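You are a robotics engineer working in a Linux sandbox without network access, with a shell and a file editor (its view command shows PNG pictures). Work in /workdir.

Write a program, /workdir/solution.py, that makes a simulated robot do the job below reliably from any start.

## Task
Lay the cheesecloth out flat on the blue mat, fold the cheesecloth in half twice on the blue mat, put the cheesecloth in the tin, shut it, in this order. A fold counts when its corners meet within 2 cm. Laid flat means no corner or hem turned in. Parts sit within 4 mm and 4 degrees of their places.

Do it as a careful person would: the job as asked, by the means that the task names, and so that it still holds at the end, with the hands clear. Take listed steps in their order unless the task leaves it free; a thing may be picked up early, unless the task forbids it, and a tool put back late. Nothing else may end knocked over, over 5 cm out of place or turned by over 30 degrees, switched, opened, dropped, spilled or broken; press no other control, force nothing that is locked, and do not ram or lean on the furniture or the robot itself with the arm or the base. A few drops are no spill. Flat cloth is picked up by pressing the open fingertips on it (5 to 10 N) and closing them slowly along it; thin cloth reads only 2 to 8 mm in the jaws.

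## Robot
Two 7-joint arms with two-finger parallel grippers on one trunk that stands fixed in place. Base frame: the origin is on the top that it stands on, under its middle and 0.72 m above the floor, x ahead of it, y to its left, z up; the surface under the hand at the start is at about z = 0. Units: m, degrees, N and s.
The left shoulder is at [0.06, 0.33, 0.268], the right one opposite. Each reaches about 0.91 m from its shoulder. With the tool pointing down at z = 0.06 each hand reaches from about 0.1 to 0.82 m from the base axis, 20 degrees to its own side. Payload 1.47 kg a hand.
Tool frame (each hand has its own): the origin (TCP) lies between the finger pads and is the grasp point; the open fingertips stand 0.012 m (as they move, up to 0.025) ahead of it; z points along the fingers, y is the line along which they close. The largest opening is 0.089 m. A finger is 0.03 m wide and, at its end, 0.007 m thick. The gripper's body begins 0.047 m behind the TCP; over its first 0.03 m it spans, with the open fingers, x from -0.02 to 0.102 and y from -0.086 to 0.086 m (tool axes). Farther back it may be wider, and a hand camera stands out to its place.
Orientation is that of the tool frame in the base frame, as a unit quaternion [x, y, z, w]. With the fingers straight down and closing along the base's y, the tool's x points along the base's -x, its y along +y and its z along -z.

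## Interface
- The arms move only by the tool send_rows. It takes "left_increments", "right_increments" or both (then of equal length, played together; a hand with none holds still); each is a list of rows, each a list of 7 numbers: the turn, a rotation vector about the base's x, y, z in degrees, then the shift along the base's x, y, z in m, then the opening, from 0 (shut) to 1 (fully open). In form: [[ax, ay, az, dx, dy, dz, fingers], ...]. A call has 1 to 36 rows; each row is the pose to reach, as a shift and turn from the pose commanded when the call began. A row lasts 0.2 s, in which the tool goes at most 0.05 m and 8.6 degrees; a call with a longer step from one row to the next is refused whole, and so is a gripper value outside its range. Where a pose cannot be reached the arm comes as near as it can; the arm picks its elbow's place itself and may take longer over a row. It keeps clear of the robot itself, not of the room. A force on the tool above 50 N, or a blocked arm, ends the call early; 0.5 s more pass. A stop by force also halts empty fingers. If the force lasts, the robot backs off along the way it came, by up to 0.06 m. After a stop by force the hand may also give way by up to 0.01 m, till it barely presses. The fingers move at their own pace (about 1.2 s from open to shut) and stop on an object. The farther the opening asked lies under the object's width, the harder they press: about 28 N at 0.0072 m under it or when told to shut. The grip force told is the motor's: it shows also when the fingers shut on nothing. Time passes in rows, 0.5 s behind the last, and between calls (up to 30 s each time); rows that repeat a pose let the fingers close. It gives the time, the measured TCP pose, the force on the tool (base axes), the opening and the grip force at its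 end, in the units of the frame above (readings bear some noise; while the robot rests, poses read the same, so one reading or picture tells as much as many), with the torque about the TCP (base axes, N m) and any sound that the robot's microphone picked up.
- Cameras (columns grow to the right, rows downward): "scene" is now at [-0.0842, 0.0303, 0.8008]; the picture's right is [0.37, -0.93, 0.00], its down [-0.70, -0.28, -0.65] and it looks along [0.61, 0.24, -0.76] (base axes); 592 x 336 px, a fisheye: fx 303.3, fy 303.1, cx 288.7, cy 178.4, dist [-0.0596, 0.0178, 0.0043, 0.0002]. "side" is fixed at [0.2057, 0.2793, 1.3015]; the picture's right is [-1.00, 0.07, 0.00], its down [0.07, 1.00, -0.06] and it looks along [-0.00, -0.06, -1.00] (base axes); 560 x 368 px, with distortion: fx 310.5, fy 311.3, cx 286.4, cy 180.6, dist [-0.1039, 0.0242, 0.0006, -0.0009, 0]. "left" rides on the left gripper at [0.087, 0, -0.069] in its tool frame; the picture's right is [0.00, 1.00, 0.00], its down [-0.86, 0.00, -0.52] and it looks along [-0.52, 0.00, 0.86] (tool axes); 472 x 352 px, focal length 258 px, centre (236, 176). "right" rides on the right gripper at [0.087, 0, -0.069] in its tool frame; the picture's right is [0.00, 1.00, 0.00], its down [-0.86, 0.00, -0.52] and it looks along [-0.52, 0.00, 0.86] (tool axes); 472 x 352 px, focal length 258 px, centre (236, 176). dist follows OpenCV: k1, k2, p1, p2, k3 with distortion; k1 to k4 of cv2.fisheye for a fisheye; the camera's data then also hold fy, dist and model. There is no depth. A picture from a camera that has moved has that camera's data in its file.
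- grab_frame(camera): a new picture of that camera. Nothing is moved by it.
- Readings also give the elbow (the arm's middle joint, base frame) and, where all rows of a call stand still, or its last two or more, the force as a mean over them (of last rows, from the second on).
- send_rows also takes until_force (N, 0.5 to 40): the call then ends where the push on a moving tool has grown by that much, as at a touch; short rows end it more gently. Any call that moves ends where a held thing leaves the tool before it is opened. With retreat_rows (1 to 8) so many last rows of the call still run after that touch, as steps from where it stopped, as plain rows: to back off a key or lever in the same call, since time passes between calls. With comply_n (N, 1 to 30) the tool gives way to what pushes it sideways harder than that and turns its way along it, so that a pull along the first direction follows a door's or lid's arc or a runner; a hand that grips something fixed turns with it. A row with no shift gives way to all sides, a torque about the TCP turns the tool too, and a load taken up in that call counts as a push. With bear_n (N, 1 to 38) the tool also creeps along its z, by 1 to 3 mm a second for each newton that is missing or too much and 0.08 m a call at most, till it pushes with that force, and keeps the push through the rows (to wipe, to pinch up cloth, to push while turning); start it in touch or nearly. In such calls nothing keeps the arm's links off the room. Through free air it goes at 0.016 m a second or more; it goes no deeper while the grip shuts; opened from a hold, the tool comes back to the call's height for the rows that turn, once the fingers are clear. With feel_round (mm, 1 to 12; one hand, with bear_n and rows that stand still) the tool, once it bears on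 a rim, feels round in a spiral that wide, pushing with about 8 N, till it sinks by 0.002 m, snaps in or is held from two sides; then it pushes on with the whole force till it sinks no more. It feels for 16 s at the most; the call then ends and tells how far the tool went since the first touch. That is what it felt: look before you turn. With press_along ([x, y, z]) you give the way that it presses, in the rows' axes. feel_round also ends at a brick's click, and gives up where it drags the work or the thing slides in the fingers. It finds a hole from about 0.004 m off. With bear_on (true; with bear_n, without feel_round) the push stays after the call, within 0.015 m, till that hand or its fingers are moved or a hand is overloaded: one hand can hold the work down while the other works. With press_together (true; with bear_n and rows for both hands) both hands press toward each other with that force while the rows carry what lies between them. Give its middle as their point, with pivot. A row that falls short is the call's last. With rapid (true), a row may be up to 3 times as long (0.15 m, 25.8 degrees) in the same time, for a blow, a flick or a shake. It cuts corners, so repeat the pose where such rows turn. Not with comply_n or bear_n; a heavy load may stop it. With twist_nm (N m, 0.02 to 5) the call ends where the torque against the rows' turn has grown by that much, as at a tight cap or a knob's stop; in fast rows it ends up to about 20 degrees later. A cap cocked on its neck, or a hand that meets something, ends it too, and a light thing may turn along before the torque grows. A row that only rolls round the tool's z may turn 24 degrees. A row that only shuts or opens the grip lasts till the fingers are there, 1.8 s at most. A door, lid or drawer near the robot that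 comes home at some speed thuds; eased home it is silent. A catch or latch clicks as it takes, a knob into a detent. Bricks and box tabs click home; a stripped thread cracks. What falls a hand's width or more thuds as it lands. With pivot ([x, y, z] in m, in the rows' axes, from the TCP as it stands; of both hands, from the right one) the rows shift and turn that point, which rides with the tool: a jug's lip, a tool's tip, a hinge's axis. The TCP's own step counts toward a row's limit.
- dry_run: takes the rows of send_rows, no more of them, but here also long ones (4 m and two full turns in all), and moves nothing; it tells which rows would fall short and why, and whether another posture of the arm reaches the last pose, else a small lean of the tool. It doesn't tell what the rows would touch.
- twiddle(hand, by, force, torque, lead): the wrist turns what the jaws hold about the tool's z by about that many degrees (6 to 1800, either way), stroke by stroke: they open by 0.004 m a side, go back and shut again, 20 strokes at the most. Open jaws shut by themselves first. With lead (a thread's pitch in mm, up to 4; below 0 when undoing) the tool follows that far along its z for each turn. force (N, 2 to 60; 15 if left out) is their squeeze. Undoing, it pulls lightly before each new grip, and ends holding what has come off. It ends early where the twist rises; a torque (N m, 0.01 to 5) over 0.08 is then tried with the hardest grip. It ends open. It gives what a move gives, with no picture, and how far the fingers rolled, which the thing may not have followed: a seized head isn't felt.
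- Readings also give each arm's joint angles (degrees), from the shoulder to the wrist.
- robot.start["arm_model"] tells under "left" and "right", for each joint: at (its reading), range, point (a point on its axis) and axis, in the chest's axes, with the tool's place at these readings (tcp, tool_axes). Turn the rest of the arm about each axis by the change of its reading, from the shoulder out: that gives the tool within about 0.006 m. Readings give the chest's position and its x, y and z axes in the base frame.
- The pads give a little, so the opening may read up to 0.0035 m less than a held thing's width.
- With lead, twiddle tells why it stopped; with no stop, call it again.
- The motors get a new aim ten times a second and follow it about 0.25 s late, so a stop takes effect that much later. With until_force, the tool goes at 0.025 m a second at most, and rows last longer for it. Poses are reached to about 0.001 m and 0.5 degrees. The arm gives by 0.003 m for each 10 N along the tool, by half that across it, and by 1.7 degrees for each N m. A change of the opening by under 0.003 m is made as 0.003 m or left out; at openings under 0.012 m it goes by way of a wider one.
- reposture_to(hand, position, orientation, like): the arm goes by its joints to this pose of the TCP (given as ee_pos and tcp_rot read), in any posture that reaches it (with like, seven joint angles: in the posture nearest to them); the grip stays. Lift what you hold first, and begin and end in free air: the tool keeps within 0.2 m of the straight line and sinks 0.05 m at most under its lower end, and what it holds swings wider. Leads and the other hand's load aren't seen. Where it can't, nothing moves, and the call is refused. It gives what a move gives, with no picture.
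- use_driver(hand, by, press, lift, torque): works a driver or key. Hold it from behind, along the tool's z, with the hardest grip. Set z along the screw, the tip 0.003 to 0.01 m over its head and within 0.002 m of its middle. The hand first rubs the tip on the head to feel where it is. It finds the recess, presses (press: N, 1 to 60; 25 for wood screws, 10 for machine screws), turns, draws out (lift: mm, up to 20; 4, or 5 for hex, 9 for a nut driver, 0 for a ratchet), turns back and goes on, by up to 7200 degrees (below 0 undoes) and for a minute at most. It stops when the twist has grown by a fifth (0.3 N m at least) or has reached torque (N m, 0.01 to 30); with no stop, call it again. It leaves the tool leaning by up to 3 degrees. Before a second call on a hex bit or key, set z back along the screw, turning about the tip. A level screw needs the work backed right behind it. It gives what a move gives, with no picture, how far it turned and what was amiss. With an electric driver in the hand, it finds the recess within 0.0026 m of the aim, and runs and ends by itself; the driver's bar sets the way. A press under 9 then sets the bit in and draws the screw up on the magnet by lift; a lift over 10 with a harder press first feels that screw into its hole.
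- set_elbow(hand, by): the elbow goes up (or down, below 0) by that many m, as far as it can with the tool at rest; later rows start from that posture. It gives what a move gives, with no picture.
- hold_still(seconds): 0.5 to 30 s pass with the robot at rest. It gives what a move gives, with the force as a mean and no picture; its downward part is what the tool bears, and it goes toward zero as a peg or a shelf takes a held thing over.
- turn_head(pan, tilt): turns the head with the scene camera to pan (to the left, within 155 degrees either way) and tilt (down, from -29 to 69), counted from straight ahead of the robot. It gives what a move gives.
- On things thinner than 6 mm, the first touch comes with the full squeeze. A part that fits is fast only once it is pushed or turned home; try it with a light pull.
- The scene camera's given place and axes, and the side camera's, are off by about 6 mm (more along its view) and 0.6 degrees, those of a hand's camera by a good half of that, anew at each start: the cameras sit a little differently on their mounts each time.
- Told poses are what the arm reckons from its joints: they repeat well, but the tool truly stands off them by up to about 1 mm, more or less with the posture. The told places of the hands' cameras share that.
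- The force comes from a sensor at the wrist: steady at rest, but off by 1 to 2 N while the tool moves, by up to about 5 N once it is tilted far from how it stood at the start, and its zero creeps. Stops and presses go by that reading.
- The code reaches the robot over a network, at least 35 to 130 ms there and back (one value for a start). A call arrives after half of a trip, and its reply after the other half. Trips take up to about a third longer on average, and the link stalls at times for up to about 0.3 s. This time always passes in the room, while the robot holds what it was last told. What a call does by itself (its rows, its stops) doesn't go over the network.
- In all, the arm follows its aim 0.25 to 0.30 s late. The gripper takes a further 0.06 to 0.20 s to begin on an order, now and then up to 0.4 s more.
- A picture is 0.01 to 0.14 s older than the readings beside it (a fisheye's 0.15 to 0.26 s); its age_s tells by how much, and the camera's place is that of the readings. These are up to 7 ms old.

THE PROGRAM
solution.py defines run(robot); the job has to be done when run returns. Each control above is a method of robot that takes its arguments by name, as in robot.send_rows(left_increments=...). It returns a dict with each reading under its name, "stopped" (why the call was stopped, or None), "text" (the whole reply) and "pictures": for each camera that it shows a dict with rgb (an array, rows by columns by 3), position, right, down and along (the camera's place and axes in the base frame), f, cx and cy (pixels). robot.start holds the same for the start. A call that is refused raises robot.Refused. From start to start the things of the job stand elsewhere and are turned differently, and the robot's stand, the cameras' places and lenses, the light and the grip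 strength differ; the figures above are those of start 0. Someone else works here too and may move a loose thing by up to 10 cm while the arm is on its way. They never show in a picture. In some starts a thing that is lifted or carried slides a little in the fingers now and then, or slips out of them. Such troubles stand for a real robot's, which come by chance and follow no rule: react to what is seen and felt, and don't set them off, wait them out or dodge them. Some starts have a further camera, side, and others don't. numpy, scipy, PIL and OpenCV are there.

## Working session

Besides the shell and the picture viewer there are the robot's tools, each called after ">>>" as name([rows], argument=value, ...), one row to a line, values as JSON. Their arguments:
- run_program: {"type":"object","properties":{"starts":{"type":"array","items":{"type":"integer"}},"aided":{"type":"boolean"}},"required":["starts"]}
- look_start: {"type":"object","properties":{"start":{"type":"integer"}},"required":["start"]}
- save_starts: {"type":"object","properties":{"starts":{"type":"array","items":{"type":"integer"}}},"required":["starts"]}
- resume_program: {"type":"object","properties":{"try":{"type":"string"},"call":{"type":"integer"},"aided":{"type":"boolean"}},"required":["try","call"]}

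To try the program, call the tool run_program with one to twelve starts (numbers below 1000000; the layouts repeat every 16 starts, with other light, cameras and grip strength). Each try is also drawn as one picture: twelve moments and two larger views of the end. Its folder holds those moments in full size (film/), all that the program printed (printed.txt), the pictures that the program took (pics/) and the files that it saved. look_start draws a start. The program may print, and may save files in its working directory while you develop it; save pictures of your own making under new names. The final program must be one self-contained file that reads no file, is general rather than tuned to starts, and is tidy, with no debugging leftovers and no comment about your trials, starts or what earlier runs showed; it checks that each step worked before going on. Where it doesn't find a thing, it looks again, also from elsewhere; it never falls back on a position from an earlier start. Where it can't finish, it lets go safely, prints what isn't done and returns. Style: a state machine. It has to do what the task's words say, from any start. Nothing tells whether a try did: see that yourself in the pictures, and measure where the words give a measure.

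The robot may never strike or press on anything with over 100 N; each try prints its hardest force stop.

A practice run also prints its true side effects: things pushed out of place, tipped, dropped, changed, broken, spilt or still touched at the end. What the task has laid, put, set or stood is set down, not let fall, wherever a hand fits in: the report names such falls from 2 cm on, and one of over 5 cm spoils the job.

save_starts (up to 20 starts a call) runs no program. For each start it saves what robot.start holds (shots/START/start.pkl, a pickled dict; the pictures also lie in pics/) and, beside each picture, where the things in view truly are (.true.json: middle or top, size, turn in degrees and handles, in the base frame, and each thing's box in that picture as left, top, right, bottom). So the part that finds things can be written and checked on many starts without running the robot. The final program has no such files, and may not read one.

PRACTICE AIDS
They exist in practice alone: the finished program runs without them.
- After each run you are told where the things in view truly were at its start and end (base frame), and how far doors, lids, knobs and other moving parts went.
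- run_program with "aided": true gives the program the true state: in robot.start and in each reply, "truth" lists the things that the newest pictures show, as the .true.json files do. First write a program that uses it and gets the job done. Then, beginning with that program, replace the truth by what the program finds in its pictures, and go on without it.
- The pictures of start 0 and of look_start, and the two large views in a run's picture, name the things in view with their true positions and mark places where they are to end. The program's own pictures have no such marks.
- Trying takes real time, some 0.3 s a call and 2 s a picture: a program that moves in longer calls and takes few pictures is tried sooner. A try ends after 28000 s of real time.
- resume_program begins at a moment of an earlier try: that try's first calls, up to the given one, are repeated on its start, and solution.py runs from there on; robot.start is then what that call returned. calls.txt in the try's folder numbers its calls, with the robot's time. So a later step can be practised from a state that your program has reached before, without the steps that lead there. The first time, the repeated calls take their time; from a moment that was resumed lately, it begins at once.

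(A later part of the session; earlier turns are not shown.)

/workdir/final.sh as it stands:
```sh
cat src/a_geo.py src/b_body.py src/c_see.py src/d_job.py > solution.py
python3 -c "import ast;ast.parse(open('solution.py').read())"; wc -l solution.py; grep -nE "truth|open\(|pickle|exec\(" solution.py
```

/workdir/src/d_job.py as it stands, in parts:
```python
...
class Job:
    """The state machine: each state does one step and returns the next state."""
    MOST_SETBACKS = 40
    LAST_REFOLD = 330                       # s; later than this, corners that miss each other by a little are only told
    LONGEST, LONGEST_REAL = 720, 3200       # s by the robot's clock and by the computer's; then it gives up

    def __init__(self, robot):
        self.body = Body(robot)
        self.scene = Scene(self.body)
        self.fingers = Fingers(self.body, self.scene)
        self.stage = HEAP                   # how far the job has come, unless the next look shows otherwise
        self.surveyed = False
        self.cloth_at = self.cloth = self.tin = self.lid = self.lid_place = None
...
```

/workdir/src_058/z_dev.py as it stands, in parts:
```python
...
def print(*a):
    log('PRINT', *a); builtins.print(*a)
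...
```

>>> run_program(starts=[3009,3010,3011,3013,3014,3015,3016,3017,3018,3020,3021,3022])

```text
start 3009: the program ran to its end; ended at 725 s after 313 calls; force stops 0; side effects: none; picture: runs/058_start3009/film.png
truly, at the start (base frame, m): cheesecloth middle [0.208, -0.137, 0.018], its own corners [[0.127, -0.19, 0.001], [0.116, -0.099, 0.001], [0.158, -0.024, 0.002], [0.363, -0.167, 0.001]], 37% lying open; blue mat top [0.225, 0.25, 0.003], turned 90.0 degrees; tin top [0.302, 0.59, 0.004], turned 90.0 degrees; tin lid middle [0.008, 0.719, 0.02], turned -37.0 degrees; tin middle [0.302, 0.59, 0.025], turned 90.0 degrees
truly, at the end (base frame, m): cheesecloth middle [0.251, 0.295, 0.007], its own corners [[0.131, 0.16, 0.006], [0.119, 0.436, 0.004], [0.413, 0.424, 0.004], [0.344, 0.143, 0.004]], 81% lying open; blue mat top [0.225, 0.25, 0.003], turned 90.0 degrees; tin top [0.302, 0.59, 0.004], turned 90.0 degrees; tin lid middle [0.008, 0.719, 0.02], turned -37.0 degrees; tin middle [0.302, 0.59, 0.025], turned 90.0 degrees
assess at 220 s: the cloth does not lie as it should
assess at 322 s: the cloth does not lie as it should
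assess at 416 s: the cloth does not lie as it should
assess at 521 s: the cloth does not lie as it should
assess at 628 s: the cloth does not lie as it should
Not done: fold it once, fold it again, put it in the tin, shut the tin

start 3010: the program ran to its end; ended at 304 s after 162 calls; force stops 0; side effects: none; picture: runs/058_start3010/film.png
truly, at the start (base frame, m): cheesecloth middle [0.231, -0.187, 0.016], its own corners [[0.134, -0.193, 0.004], [0.153, -0.105, 0.001], [0.207, -0.071, 0.001], [0.358, -0.258, 0.002]], 36% lying open; blue mat top [0.275, 0.25, 0.003], turned 90.0 degrees; tin top [0.352, 0.59, 0.004], turned 90.0 degrees; tin lid middle [0.025, 0.634, 0.02], turned 78.0 degrees; tin middle [0.352, 0.59, 0.025], turned 90.0 degrees
truly, at the end (base frame, m): cheesecloth middle [0.34, 0.593, 0.008], its own corners [[0.408, 0.66, 0.005], [0.414, 0.663, 0.006], [0.413, 0.646, 0.022], [0.417, 0.644, 0.014]], 27% lying open; blue mat top [0.275, 0.25, 0.003], turned 90.0 degrees; tin top [0.352, 0.59, 0.004], turned 90.0 degrees; tin lid middle [0.353, 0.589, 0.058], turned 90.0 degrees; tin middle [0.352, 0.59, 0.025], turned 90.0 degrees
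take_lid at 276 s: the handle was missed
The cloth lies folded in the shut tin.

start 3011: the program ran to its end; ended at 721 s after 331 calls; force stops 0; side effects: none; picture: runs/058_start3011/film.png
truly, at the start (base frame, m): cheesecloth middle [0.307, -0.122, 0.019], its own corners [[0.234, -0.184, 0.001], [0.236, -0.085, 0.001], [0.239, -0.028, 0.008], [0.46, -0.141, 0.002]], 37% lying open; blue mat top [0.275, 0.25, 0.003], turned 90.0 degrees; tin top [0.352, 0.59, 0.004], turned 90.0 degrees; tin lid middle [0.002, 0.628, 0.02], turned 73.0 degrees; tin middle [0.352, 0.59, 0.025], turned 90.0 degrees
truly, at the end (base frame, m): cheesecloth middle [0.292, 0.238, 0.005], its own corners [[0.15, 0.089, 0.01], [0.158, 0.361, 0.004], [0.432, 0.392, 0.011], [0.439, 0.1, 0.014]], 97% lying open; blue mat top [0.275, 0.25, 0.003], turned 90.0 degrees; tin top [0.352, 0.59, 0.004], turned 90.0 degrees; tin lid middle [0.002, 0.628, 0.02], turned 73.0 degrees; tin middle [0.352, 0.59, 0.025], turned 90.0 degrees
assess at 257 s: the cloth does not lie as it should
assess at 548 s: the cloth does not lie as it should
assess at 629 s: the cloth does not lie as it should
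Not done: fold it once, fold it again, put it in the tin, shut the tin

start 3013: the program ran to its end; ended at 436 s after 204 calls; force stops 0; side effects: none; picture: runs/058_start3013/film.png
truly, at the start (base frame, m): cheesecloth middle [0.374, -0.121, 0.015], its own corners [[0.289, -0.143, 0.009], [0.271, -0.061, 0.001], [0.341, -0.014, 0.001], [0.516, -0.134, 0.012]], 34% lying open; blue mat top [0.325, 0.25, 0.003], turned 90.0 degrees; tin top [0.402, 0.59, 0.004], turned 90.0 degrees; tin lid middle [0.088, 0.622, 0.02], turned 164.0 degrees
truly, at the end (base frame, m): cheesecloth middle [0.387, 0.589, 0.008], its own corners [[0.462, 0.654, 0.011], [0.464, 0.655, 0.014], [0.453, 0.659, 0.02], [0.457, 0.643, 0.018]], 27% lying open; blue mat top [0.325, 0.25, 0.003], turned 90.0 degrees; tin top [0.402, 0.59, 0.004], turned 90.0 degrees; tin lid middle [0.404, 0.589, 0.058], turned -90.0 degrees; tin middle [0.402, 0.59, 0.025], turned 90.0 degrees
The cloth lies folded in the shut tin.

start 3014: the program ran to its end; ended at 677 s after 322 calls; force stops 0; side effects: none; picture: runs/058_start3014/film.png
truly, at the start (base frame, m): cheesecloth middle [0.391, -0.155, 0.019], its own corners [[0.297, -0.158, 0.002], [0.332, -0.068, 0.001], [0.385, -0.034, 0.001], [0.516, -0.242, 0.001]], 36% lying open; blue mat top [0.325, 0.2, 0.003], turned 90.0 degrees; tin top [0.402, 0.54, 0.004], turned 90.0 degrees; tin lid middle [0.097, 0.535, 0.02], turned 104.0 degrees
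truly, at the end (base frame, m): cheesecloth middle [0.397, 0.54, 0.01], its own corners [[0.468, 0.613, 0.008], [0.464, 0.599, 0.01], [0.437, 0.603, 0.005], [0.469, 0.604, 0.007]], 26% lying open; blue mat top [0.325, 0.2, 0.003], turned 90.0 degrees; tin top [0.402, 0.54, 0.004], turned 90.0 degrees; tin lid middle [0.403, 0.539, 0.058], turned 90.0 degrees; tin middle [0.402, 0.54, 0.025], turned 90.0 degrees
assess at 276 s: the cloth does not lie as it should
take_lid at 648 s: the handle was missed
The cloth lies folded in the shut tin.

start 3015: the program ran to its end; ended at 724 s after 331 calls; force stops 1, the hardest at 50 N; side effects: none; picture: runs/058_start3015/film.png
truly, at the start (base frame, m): cheesecloth middle [0.321, -0.179, 0.015], its own corners [[0.231, -0.191, 0.003], [0.227, -0.106, 0.001], [0.303, -0.061, 0.001], [0.462, -0.234, 0.001]], 35% lying open; blue mat top [0.275, 0.25, 0.003], turned 90.0 degrees; tin top [0.352, 0.59, 0.004], turned 90.0 degrees; tin lid middle [0.025, 0.585, 0.02], turned 125.0 degrees; tin middle [0.352, 0.59, 0.025], turned 90.0 degrees
truly, at the end (base frame, m): cheesecloth middle [0.359, 0.23, 0.006], its own corners [[0.432, 0.081, 0.008], [0.427, 0.366, 0.016], [0.413, 0.382, 0.007], [0.424, 0.086, 0.005]], 50% lying open; blue mat top [0.275, 0.25, 0.003], turned 90.0 degrees; tin top [0.352, 0.59, 0.004], turned 90.0 degrees; tin lid middle [0.025, 0.585, 0.02], turned 125.0 degrees; tin middle [0.352, 0.59, 0.025], turned 90.0 degrees
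check_stowed at 267 s: the packet does not lie folded in the tin
take_trailing_corner at 472 s: stopped in row 2 (right hand): the force on the tool passed its limit at 50 N (the readings are from after the stop); the commanded pose is now the measured one
take_heap at 493 s: the heap was missed
Not done: fold it again, put it in the tin, shut the tin

start 3016: the program ran to its end; ended at 330 s after 166 calls; force stops 0; side effects: none; picture: runs/058_start3016/film.png
truly, at the start (base frame, m): cheesecloth middle [0.25, -0.138, 0.018], its own corners [[0.164, -0.156, 0.007], [0.151, -0.079, 0.001], [0.219, -0.029, 0.001], [0.396, -0.193, 0.001]], 36% lying open; blue mat top [0.275, 0.25, 0.003], turned 90.0 degrees; tin top [0.352, 0.59, 0.004], turned 90.0 degrees; tin lid middle [0.004, 0.611, 0.02], turned -128.0 degrees; tin middle [0.352, 0.59, 0.025], turned 90.0 degrees
truly, at the end (base frame, m): cheesecloth middle [0.341, 0.591, 0.008], its own corners [[0.416, 0.653, 0.005], [0.412, 0.659, 0.006], [0.414, 0.661, 0.015], [0.415, 0.645, 0.012]], 26% lying open; blue mat top [0.275, 0.25, 0.003], turned 90.0 degrees; tin top [0.352, 0.59, 0.004], turned 90.0 degrees; tin lid middle [0.351, 0.59, 0.058], turned -90.0 degrees; tin middle [0.352, 0.59, 0.025], turned 90.0 degrees
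shut at 293 s: the lid does not go down over the rim
The cloth lies folded in the shut tin.

start 3017: the program ran to its end; ended at 379 s after 190 calls; force stops 0; side effects: none; picture: runs/058_start3017/film.png
truly, at the start (base frame, m): cheesecloth middle [0.343, -0.254, 0.016], its own corners [[0.254, -0.277, 0.005], [0.248, -0.188, 0.001], [0.302, -0.149, 0.001], [0.474, -0.271, 0.004]], 32% lying open; blue mat top [0.325, 0.2, 0.003], turned 90.0 degrees; tin top [0.402, 0.54, 0.004], turned 90.0 degrees; tin lid middle [0.083, 0.559, 0.02], turned -63.0 degrees
truly, at the end (base frame, m): cheesecloth middle [0.394, 0.544, 0.008], its own corners [[0.472, 0.604, 0.005], [0.471, 0.608, 0.005], [0.468, 0.612, 0.017], [0.468, 0.6, 0.017]], 27% lying open; blue mat top [0.325, 0.2, 0.003], turned 90.0 degrees; tin top [0.402, 0.54, 0.004], turned 90.0 degrees; tin lid middle [0.402, 0.542, 0.058], turned -90.0 degrees; tin middle [0.402, 0.54, 0.025], turned 90.0 degrees
take_lid at 349 s: the handle was missed
The cloth lies folded in the shut tin.

start 3018: the program ran to its end; ended at 388 s after 202 calls; force stops 0; side effects: none; picture: runs/058_start3018/film.png
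truly, at the start (base frame, m): cheesecloth middle [0.292, -0.133, 0.017], its own corners [[0.2, -0.157, 0.004], [0.229, -0.065, 0.001], [0.253, -0.032, 0.001], [0.439, -0.182, 0.002]], 38% lying open; blue mat top [0.325, 0.2, 0.003], turned 90.0 degrees; tin top [0.402, 0.54, 0.004], turned 90.0 degrees; tin lid middle [0.108, 0.567, 0.02], turned 120.0 degrees
truly, at the end (base frame, m): cheesecloth middle [0.399, 0.536, 0.009], its own corners [[0.441, 0.606, 0.005], [0.467, 0.609, 0.014], [0.458, 0.615, 0.021], [0.463, 0.602, 0.02]], 26% lying open; blue mat top [0.325, 0.2, 0.003], turned 90.0 degrees; tin top [0.402, 0.54, 0.004], turned 90.0 degrees; tin lid middle [0.402, 0.54, 0.058], turned 90.0 degrees; tin middle [0.402, 0.54, 0.025], turned 90.0 degrees
shut at 319 s: the lid does not go down over the rim
shut at 352 s: the lid does not go down over the rim
The cloth lies folded in the shut tin.

start 3020: the program ran to its end; ended at 312 s after 161 calls; force stops 0; side effects: none; picture: runs/058_start3020/film.png
truly, at the start (base frame, m): cheesecloth middle [0.169, -0.117, 0.016], its own corners [[0.076, -0.124, 0.002], [0.077, -0.037, 0.001], [0.181, 0.001, 0.001], [0.295, -0.201, 0.002]], 35% lying open; blue mat top [0.225, 0.25, 0.003], turned 90.0 degrees; tin top [0.302, 0.59, 0.004], turned 90.0 degrees; tin lid middle [0.034, 0.649, 0.02], turned 82.0 degrees; tin middle [0.302, 0.59, 0.025], turned 90.0 degrees
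truly, at the end (base frame, m): cheesecloth middle [0.292, 0.589, 0.01], its own corners [[0.357, 0.654, 0.005], [0.362, 0.65, 0.006], [0.362, 0.662, 0.011], [0.364, 0.651, 0.016]], 26% lying open; blue mat top [0.225, 0.25, 0.003], turned 90.0 degrees; tin top [0.302, 0.59, 0.004], turned 90.0 degrees; tin lid middle [0.303, 0.59, 0.058], turned 90.0 degrees; tin middle [0.302, 0.59, 0.025], turned 90.0 degrees
The cloth lies folded in the shut tin.

start 3021: the program ran to its end; ended at 731 s after 303 calls; force stops 0; side effects: none; picture: runs/058_start3021/film.png
truly, at the start (base frame, m): cheesecloth middle [0.237, -0.185, 0.018], its own corners [[0.155, -0.244, 0.003], [0.156, -0.139, 0.001], [0.166, -0.095, 0.001], [0.389, -0.193, 0.002]], 36% lying open; blue mat top [0.275, 0.15, 0.003], turned 90.0 degrees; tin top [0.352, 0.49, 0.004], turned 90.0 degrees; tin lid middle [0.044, 0.563, 0.02], turned 48.0 degrees
truly, at the end (base frame, m): cheesecloth middle [0.336, -0.092, 0.011], its own corners [[0.329, -0.126, 0.001], [0.336, 0.039, 0.009], [0.368, -0.024, 0.004], [0.375, -0.242, 0.002]], 49% lying open; blue mat top [0.275, 0.15, 0.003], turned 90.0 degrees; tin top [0.352, 0.49, 0.004], turned 90.0 degrees; tin lid middle [0.044, 0.563, 0.02], turned 48.0 degrees; tin middle [0.352, 0.49, 0.025], turned 90.0 degrees
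assess at 140 s: the cloth does not lie as it should
assess at 277 s: the cloth does not lie as it should
assess at 380 s: the cloth does not lie as it should
assess at 473 s: the cloth does not lie as it should
take_trailing_corner at 724 s: no two opposite corners were found
Not done: lay the cloth out flat, fold it once, fold it again, put it in the tin, shut the tin

start 3022: the program ran to its end; ended at 726 s after 328 calls; force stops 0; side effects: none; picture: runs/058_start3022/film.png
truly, at the start (base frame, m): cheesecloth middle [0.354, -0.195, 0.018], its own corners [[0.252, -0.19, 0.001], [0.313, -0.118, 0.001], [0.398, -0.07, 0.008], [0.459, -0.304, 0.002]], 37% lying open; blue mat top [0.325, 0.15, 0.003], turned 90.0 degrees; tin top [0.402, 0.49, 0.004], turned 90.0 degrees; tin lid middle [0.092, 0.561, 0.02], turned -90.0 degrees
truly, at the end (base frame, m): cheesecloth middle [0.385, -0.177, 0.01], its own corners [[0.409, 0.017, 0.004], [0.407, -0.207, 0.021], [0.41, -0.317, 0.001], [0.295, -0.145, 0.001]], 44% lying open; blue mat top [0.325, 0.15, 0.003], turned 90.0 degrees; tin top [0.402, 0.49, 0.004], turned 90.0 degrees; tin lid middle [0.092, 0.561, 0.02], turned -90.0 degrees; tin middle [0.402, 0.49, 0.025], turned 90.0 degrees
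settle at 253 s: the packet does not lie folded in the tin
take_trailing_corner at 316 s: the cloth has not opened out
take_trailing_corner at 353 s: the cloth has not opened out
take_trailing_corner at 390 s: the cloth has not opened out
take_trailing_corner at 428 s: the cloth has not opened out
take_trailing_corner at 460 s: the cloth is not in sight
take_trailing_corner at 492 s: the cloth has not opened out
take_trailing_corner at 535 s: the cloth has not opened out
take_trailing_corner at 574 s: the cloth has not opened out
assess at 699 s: the cloth does not lie as it should
Not done: lay the cloth out flat, fold it once, fold it again, put it in the tin, shut the tin
```

```bash
cd /workdir; sed -i 's/LONGEST, LONGEST_REAL = 720, 3200 /LONGEST, LONGEST_REAL = 5000, 25000/' src/d_job.py; sh final.sh; grep -n "LONGEST.*=\|LAST_REFOLD =\|MOST_SETBACKS =" solution.py; python3 -c "import ast;ast.parse(open('solution.py').read());print('ok')"; diff solution_058.py solution.py
```

```text
1697 solution.py
1102:    MOST_SETBACKS = 40
1103:    LAST_REFOLD = 330                       # s; later than this, corners that miss each other by a little are only told
1104:    LONGEST, LONGEST_REAL = 5000, 25000      # s by the robot's clock and by the computer's; then it gives up
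ok
1104c1104
<     LONGEST, LONGEST_REAL = 720, 3200       # s by the robot's clock and by the computer's; then it gives up
---
>     LONGEST, LONGEST_REAL = 5000, 25000      # s by the robot's clock and by the computer's; then it gives up
```

```bash
cd /workdir; diff solution_057.py solution.py | head -150; grep -n "LONGEST.*=\|LAST_REFOLD =\|MOST_SETBACKS =" solution_057.py; ls -d */ | head -30
```

```text
2a3
> import time
587a589,600
>     def stagger(self):
>         """How far the top layer's corner lies inside the packet's far left corner: each of its hems shows as a step up in brightness."""
>         yaw, view, insets = wrap(self.box().yaw, 90), self.view, []
>         tip, inside = self.tip_toward(unit(yaw + 45)), ndimage.distance_transform_edt(self.mask) > 4
>         along, depth = np.arange(0.008, 0.04, view.CELL)[:, None, None], np.arange(0, 0.036, view.CELL)[:, None]
>         for hem, inward in ((unit(yaw + 180), unit(yaw - 90)), (unit(yaw - 90), unit(yaw + 180))):
>             lines = np.array([tip + hem * along + inward * (depth + slope * (along - 0.012)) for slope in np.linspace(-0.4, 0.4, 9)])
>             light = view.sample(view.light, lines)
>             steps = np.percentile((light[..., 3:] - light[..., :-3]) * (view.sample(inside, lines)[..., :-3] > 0.5), 35, axis=1).max(0)
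>             insets.append((steps.argmax() + 1.5) * view.CELL * (steps.max() > 0.054))
>         return length(np.array(insets))
> 
1089,1090c1102,1104
<     MOST_SETBACKS = 24
<     LAST_RESTART = 700                      # s; later than this the cloth is not laid out anew
---
>     MOST_SETBACKS = 40
>     LAST_REFOLD = 330                       # s; later than this, corners that miss each other by a little are only told
>     LONGEST, LONGEST_REAL = 5000, 25000      # s by the robot's clock and by the computer's; then it gives up
1101a1116
>         self.corners_meet = False
1105c1120
<         state, setbacks = self.survey, 0
---
>         state, setbacks, began = self.survey, 0, time.monotonic()
1106a1122,1123
>             if setbacks >= self.MOST_SETBACKS or self.body.now['time'] > self.LONGEST or time.monotonic() - began > self.LONGEST_REAL:
>                 state = self.give_up
1111,1113c1128
<                 setbacks += 1
<                 late = self.stage == HEAP and self.body.now['time'] > self.LAST_RESTART
<                 state = self.give_up if late or setbacks >= self.MOST_SETBACKS else self.recover
---
>                 state, setbacks = self.recover, setbacks + 1
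1217c1232
<         if filled and cloth.crease() < (0.05 if self.mends < 4 else 0.07) and cloth.crease(box.middle[0]) < 0.03:
---
>         if filled and cloth.crease() < (0.05 if self.mends < 4 else 0.07) and cloth.crease(box.middle[0]) < 0.03 and self.neat(cloth):
1220a1236,1240
>     def neat(self, packet):
>         """Whether the packet's corners meet, or else it is too late to fold it anew."""
>         self.corners_meet = packet.stagger() < 0.019
>         return self.corners_meet or self.body.now['time'] > self.LAST_REFOLD
> 
1490c1510
<         self.stage = STOWED
---
>         self.stage, self.mends = STOWED, 0
1521,1522c1541,1550
<         self.see_stowed(0.885)
<         return self.take_lid
---
>         """Where the corners have come apart, it strokes them out once; if that does not help, the cloth is folded anew."""
>         cloth, diagonal = self.see_stowed(0.885), unit(self.tin.yaw + 45)
>         if self.neat(cloth):
>             return self.take_lid
>         if self.mends:
>             self.stage = HEAP
>             raise Setback('the corners have come apart in the tin')
>         self.mends += 1
>         self.fingers.smooth(cloth.tip_toward(diagonal), diagonal)
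>         return self.check_stowed
1604c1632
<         print('The cloth lies folded in the shut tin.')
---
>         print('The cloth lies folded in the shut tin.' if self.corners_meet else 'Not done: make the corners meet within 2 cm')
1663c1691
<         with suppress(Setback):
---
>         with suppress(Setback, ValueError, IndexError):
1089:    MOST_SETBACKS = 24
__pycache__/
dev/
pics/
runs/
shots/
src/
src_011/
src_018/
src_020/
src_029/
src_034/
src_036/
src_040/
src_042/
src_048/
src_049/
src_050/
src_051/
src_052/
src_053/
src_054/
src_055/
src_056/
src_056b/
src_057/
src_058/
start0/
```

```bash
cd /workdir; ls runs | tail -15; for s in 3009 3011 3015 3021 3022 3010 3014 3018; do f=$(ls -d runs/*058*/*$s* runs/*058*$s* 2>/dev/null | head -1); echo "== $s $f"; head -c 1100 $f/printed.txt 2>/dev/null; done
```

```text
057_start2013
057_start2014
057_start2015
058_start3009
058_start3010
058_start3011
058_start3013
058_start3014
058_start3015
058_start3016
058_start3017
058_start3018
058_start3020
058_start3021
058_start3022
== 3009 runs/058_start3009
assess at 220 s: the cloth does not lie as it should
assess at 322 s: the cloth does not lie as it should
assess at 416 s: the cloth does not lie as it should
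assess at 521 s: the cloth does not lie as it should
assess at 628 s: the cloth does not lie as it should
Not done: fold it once, fold it again, put it in the tin, shut the tin
== 3011 runs/058_start3011
assess at 257 s: the cloth does not lie as it should
assess at 548 s: the cloth does not lie as it should
assess at 629 s: the cloth does not lie as it should
Not done: fold it once, fold it again, put it in the tin, shut the tin
== 3015 runs/058_start3015
check_stowed at 267 s: the packet does not lie folded in the tin
take_trailing_corner at 472 s: stopped in row 2 (right hand): the force on the tool passed its limit at 50 N (the readings are from after the stop); the commanded pose is now the measured one
take_heap at 493 s: the heap was missed
Not done: fold it again, put it in the tin, shut the tin
== 3021 runs/058_start3021
assess at 140 s: the cloth does not lie as it should
assess at 277 s: the cloth does not lie as it should
assess at 380 s: the cloth does not lie as it should
assess at 473 s: the cloth does not lie as it should
take_trailing_corner at 724 s: no two opposite corners were found
Not done: lay the cloth out flat, fold it once, fold it again, put it in the tin, shut the tin
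== 3022 runs/058_start3022
settle at 253 s: the packet does not lie folded in the tin
take_trailing_corner at 316 s: the cloth has not opened out
take_trailing_corner at 353 s: the cloth has not opened out
take_trailing_corner at 390 s: the cloth has not opened out
take_trailing_corner at 428 s: the cloth has not opened out
take_trailing_corner at 460 s: the cloth is not in sight
take_trailing_corner at 492 s: the cloth has not opened out
take_trailing_corner at 535 s: the cloth has not opened out
take_trailing_corner at 574 s: the cloth has not opened out
assess at 699 s: the cloth does not lie as it should
Not done: lay the cloth out flat, fold it once, fold it again, put it in the tin, shut the tin
== 3010 runs/058_start3010
take_lid at 276 s: the handle was missed
The cloth lies folded in the shut tin.
== 3014 runs/058_start3014
assess at 276 s: the cloth does not lie as it should
take_lid at 648 s: the handle was missed
The cloth lies folded in the shut tin.
== 3018 runs/058_start3018
shut at 319 s: the lid does not go down over the rim
shut at 352 s: the lid does not go down over the rim
The cloth lies folded in the shut tin.
```

```bash
cd /workdir; for f in runs/057_*; do echo "== $f $(tail -1 $f/calls.txt | cut -c1-40)"; head -c 500 $f/printed.txt; done; for s in 3013 3016 3017 3020; do echo == $s $(tail -1 runs/058_start$s/calls.txt | cut -c1-40); cat runs/058_start$s/printed.txt; done; sed -n 1195,1242p solution.py
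```

```text
== runs/057_start2000 142 288.1 s grab_frame
The cloth lies folded in the shut tin.
== runs/057_start2001 165 329.0 s grab_frame
The cloth lies folded in the shut tin.
== runs/057_start2002 201 415.8 s grab_frame
The cloth lies folded in the shut tin.
== runs/057_start2003 151 299.7 s grab_frame
The cloth lies folded in the shut tin.
== runs/057_start2004 162 318.2 s grab_frame
take_lid at 290 s: the handle was missed
The cloth lies folded in the shut tin.
== runs/057_start2005 163 319.5 s grab_frame
stow at 235 s: a layer was missed
The cloth lies folded in the shut tin.
== runs/057_start2006 147 296.6 s grab_frame
The cloth lies folded in the shut tin.
== runs/057_start2011 173 368.9 s grab_frame
stow at 284 s: a layer was missed
The cloth lies folded in the shut tin.
== runs/057_start2012 163 335.8 s grab_frame
The cloth lies folded in the shut tin.
== runs/057_start2013 145 281.4 s grab_frame
The cloth lies folded in the shut tin.
== runs/057_start2014 193 360.5 s grab_frame
shut at 318 s: stopped in row 10 (left hand): the held thing left the tool; the commanded pose is now the measured one
The cloth lies folded in the shut tin.
== runs/057_start2015 276 599.9 s grab_frame
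assess at 130 s: the cloth does not lie as it should
The cloth lies folded in the shut tin.
== 3013 204 436.1 s grab_frame
The cloth lies folded in the shut tin.
== 3016 166 329.5 s grab_frame
shut at 293 s: the lid does not go down over the rim
The cloth lies folded in the shut tin.
== 3017 190 379.2 s grab_frame
take_lid at 349 s: the handle was missed
The cloth lies folded in the shut tin.
== 3020 161 311.6 s grab_frame
The cloth lies folded in the shut tin.
        return length(place - SHOULDER['left']) < 0.17

    def can_mend(self, place):
        return not self.beside_foot(place) or (place[0] > SHOULDER['left'][0] + 0.115 and self.mends < 2)

    def flaws(self):
        """The shortfalls at which a corner is turned in. Where no hand can get at it, a mere pleat is let pass."""
        def allowed(place):
            sharp = any(corner.score > 0.5 and length(corner.tip - place) < 0.02 for corner in self.cloth.corners)
            return 0.03 if sharp else 0.017 if self.can_mend(place) else 0.027

        return [(place, lack) for place, lack in self.cloth.shortfalls() if length(lack) > allowed(place)]

    def if_laid(self, cloth, box, filled):
        """The next state for a cloth that lies flat, or nearly so."""
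        flaws = self.flaws()
        if filled and cloth.area > 0.96 * CLOTH_SIDE ** 2 and abs(wrap(box.yaw, 90)) < 20 and not flaws and cloth.crease() < 0.05:
            self.stage = LAID
            return self.fold_once
        if self.stage == LAID and self.mends < 6 and cloth.area > 0.9 * CLOTH_SIDE ** 2 \
                and all(length(lack) < 0.05 and self.can_mend(place) for place, lack in flaws):
            return self.mend
        return None

    def if_strip(self, cloth, box, filled):
        """The next state for a cloth whose halves cover each other."""
        if self.stage == FOLDED_ONCE and filled and -0.008 < box.length - CLOTH_SIDE < 0.014 \
                and -0.003 < box.width - CLOTH_SIDE / 2 < 0.014 and cloth.crease() < 0.05:
            return self.fold_twice
        return None

    def if_packet(self, cloth, box, filled):
        """The next state for a cloth whose quarters cover each other, or would if no hem stood up."""
        far_half = cloth.edge[cloth.edge[:, 0] > box.middle[0]]
        over_fold = np.ptp(far_half @ unit(wrap(box.yaw, 90) + 90)) - CLOTH_SIDE / 2
        if self.stage != FOLDED_TWICE or over_fold > 0.016 or box.length > CLOTH_SIDE / 2 + 0.023 or box.width < CLOTH_SIDE / 2 - 0.005:
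            return None
        if filled and cloth.crease() < (0.05 if self.mends < 4 else 0.07) and cloth.crease(box.middle[0]) < 0.03 and self.neat(cloth):
            return self.stow
        return self.flatten if self.mends < 4 else None

    def neat(self, packet):
        """Whether the packet's corners meet, or else it is too late to fold it anew."""
        self.corners_meet = packet.stagger() < 0.019
        return self.corners_meet or self.body.now['time'] > self.LAST_REFOLD

    # ---- laying out
```

```bash
cd /workdir && cp solution_057.py solution.py && sed -i 's/LAST_RESTART = 700  /LAST_RESTART = 3000 /' solution.py && n=$(grep -n "with suppress(Setback):" solution.py | awk -F: '$1==1663{print $1}') && sed -i "${n}s/suppress(Setback)/suppress(Setback, ValueError, IndexError)/" solution.py; diff solution_057.py solution.py; python3 -c "import solution; print('imports', callable(solution.run))"; grep -n "open(\|np.load\|pickle\|truth\|imwrite\|\.save(" solution.py | head; sed -n 1100,1116p solution.py; sed -n 1655,1672p solution.py
```

```text
1090c1090
<     LAST_RESTART = 700                      # s; later than this the cloth is not laid out anew
---
>     LAST_RESTART = 3000                     # s; later than this the cloth is not laid out anew
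1663c1663
<         with suppress(Setback):
---
>         with suppress(Setback, ValueError, IndexError):
imports True
        self.holder = None                  # the hand from which the cloth hangs while it is drawn out
        self.loose_end = None               # where the corners of a cloth that is still folded are known to lie
        self.handovers = self.misses = self.mends = 0

    def run(self):
        state, setbacks = self.survey, 0
        while state:
            try:
                state = state()
            except (Setback, ValueError, IndexError) as setback:       # the latter two: an outline that makes no sense
                print(f'{state.__name__} at {self.body.now["time"]:.0f} s: {setback}')
                setbacks += 1
                late = self.stage == HEAP and self.body.now['time'] > self.LAST_RESTART
                state = self.give_up if late or setbacks >= self.MOST_SETBACKS else self.recover

    # ---- looking

    def recover(self):
        self.clear()
        if not self.surveyed:
            return self.survey
        return self.assess if self.stage < STOWED else self.check_shut

    def give_up(self):
        print('Not done: ' + ', '.join(STEPS[self.stage:]))
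        with suppress(Setback, ValueError, IndexError):
            self.clear()
        return None


def run(robot):
    Job(robot).run()
```

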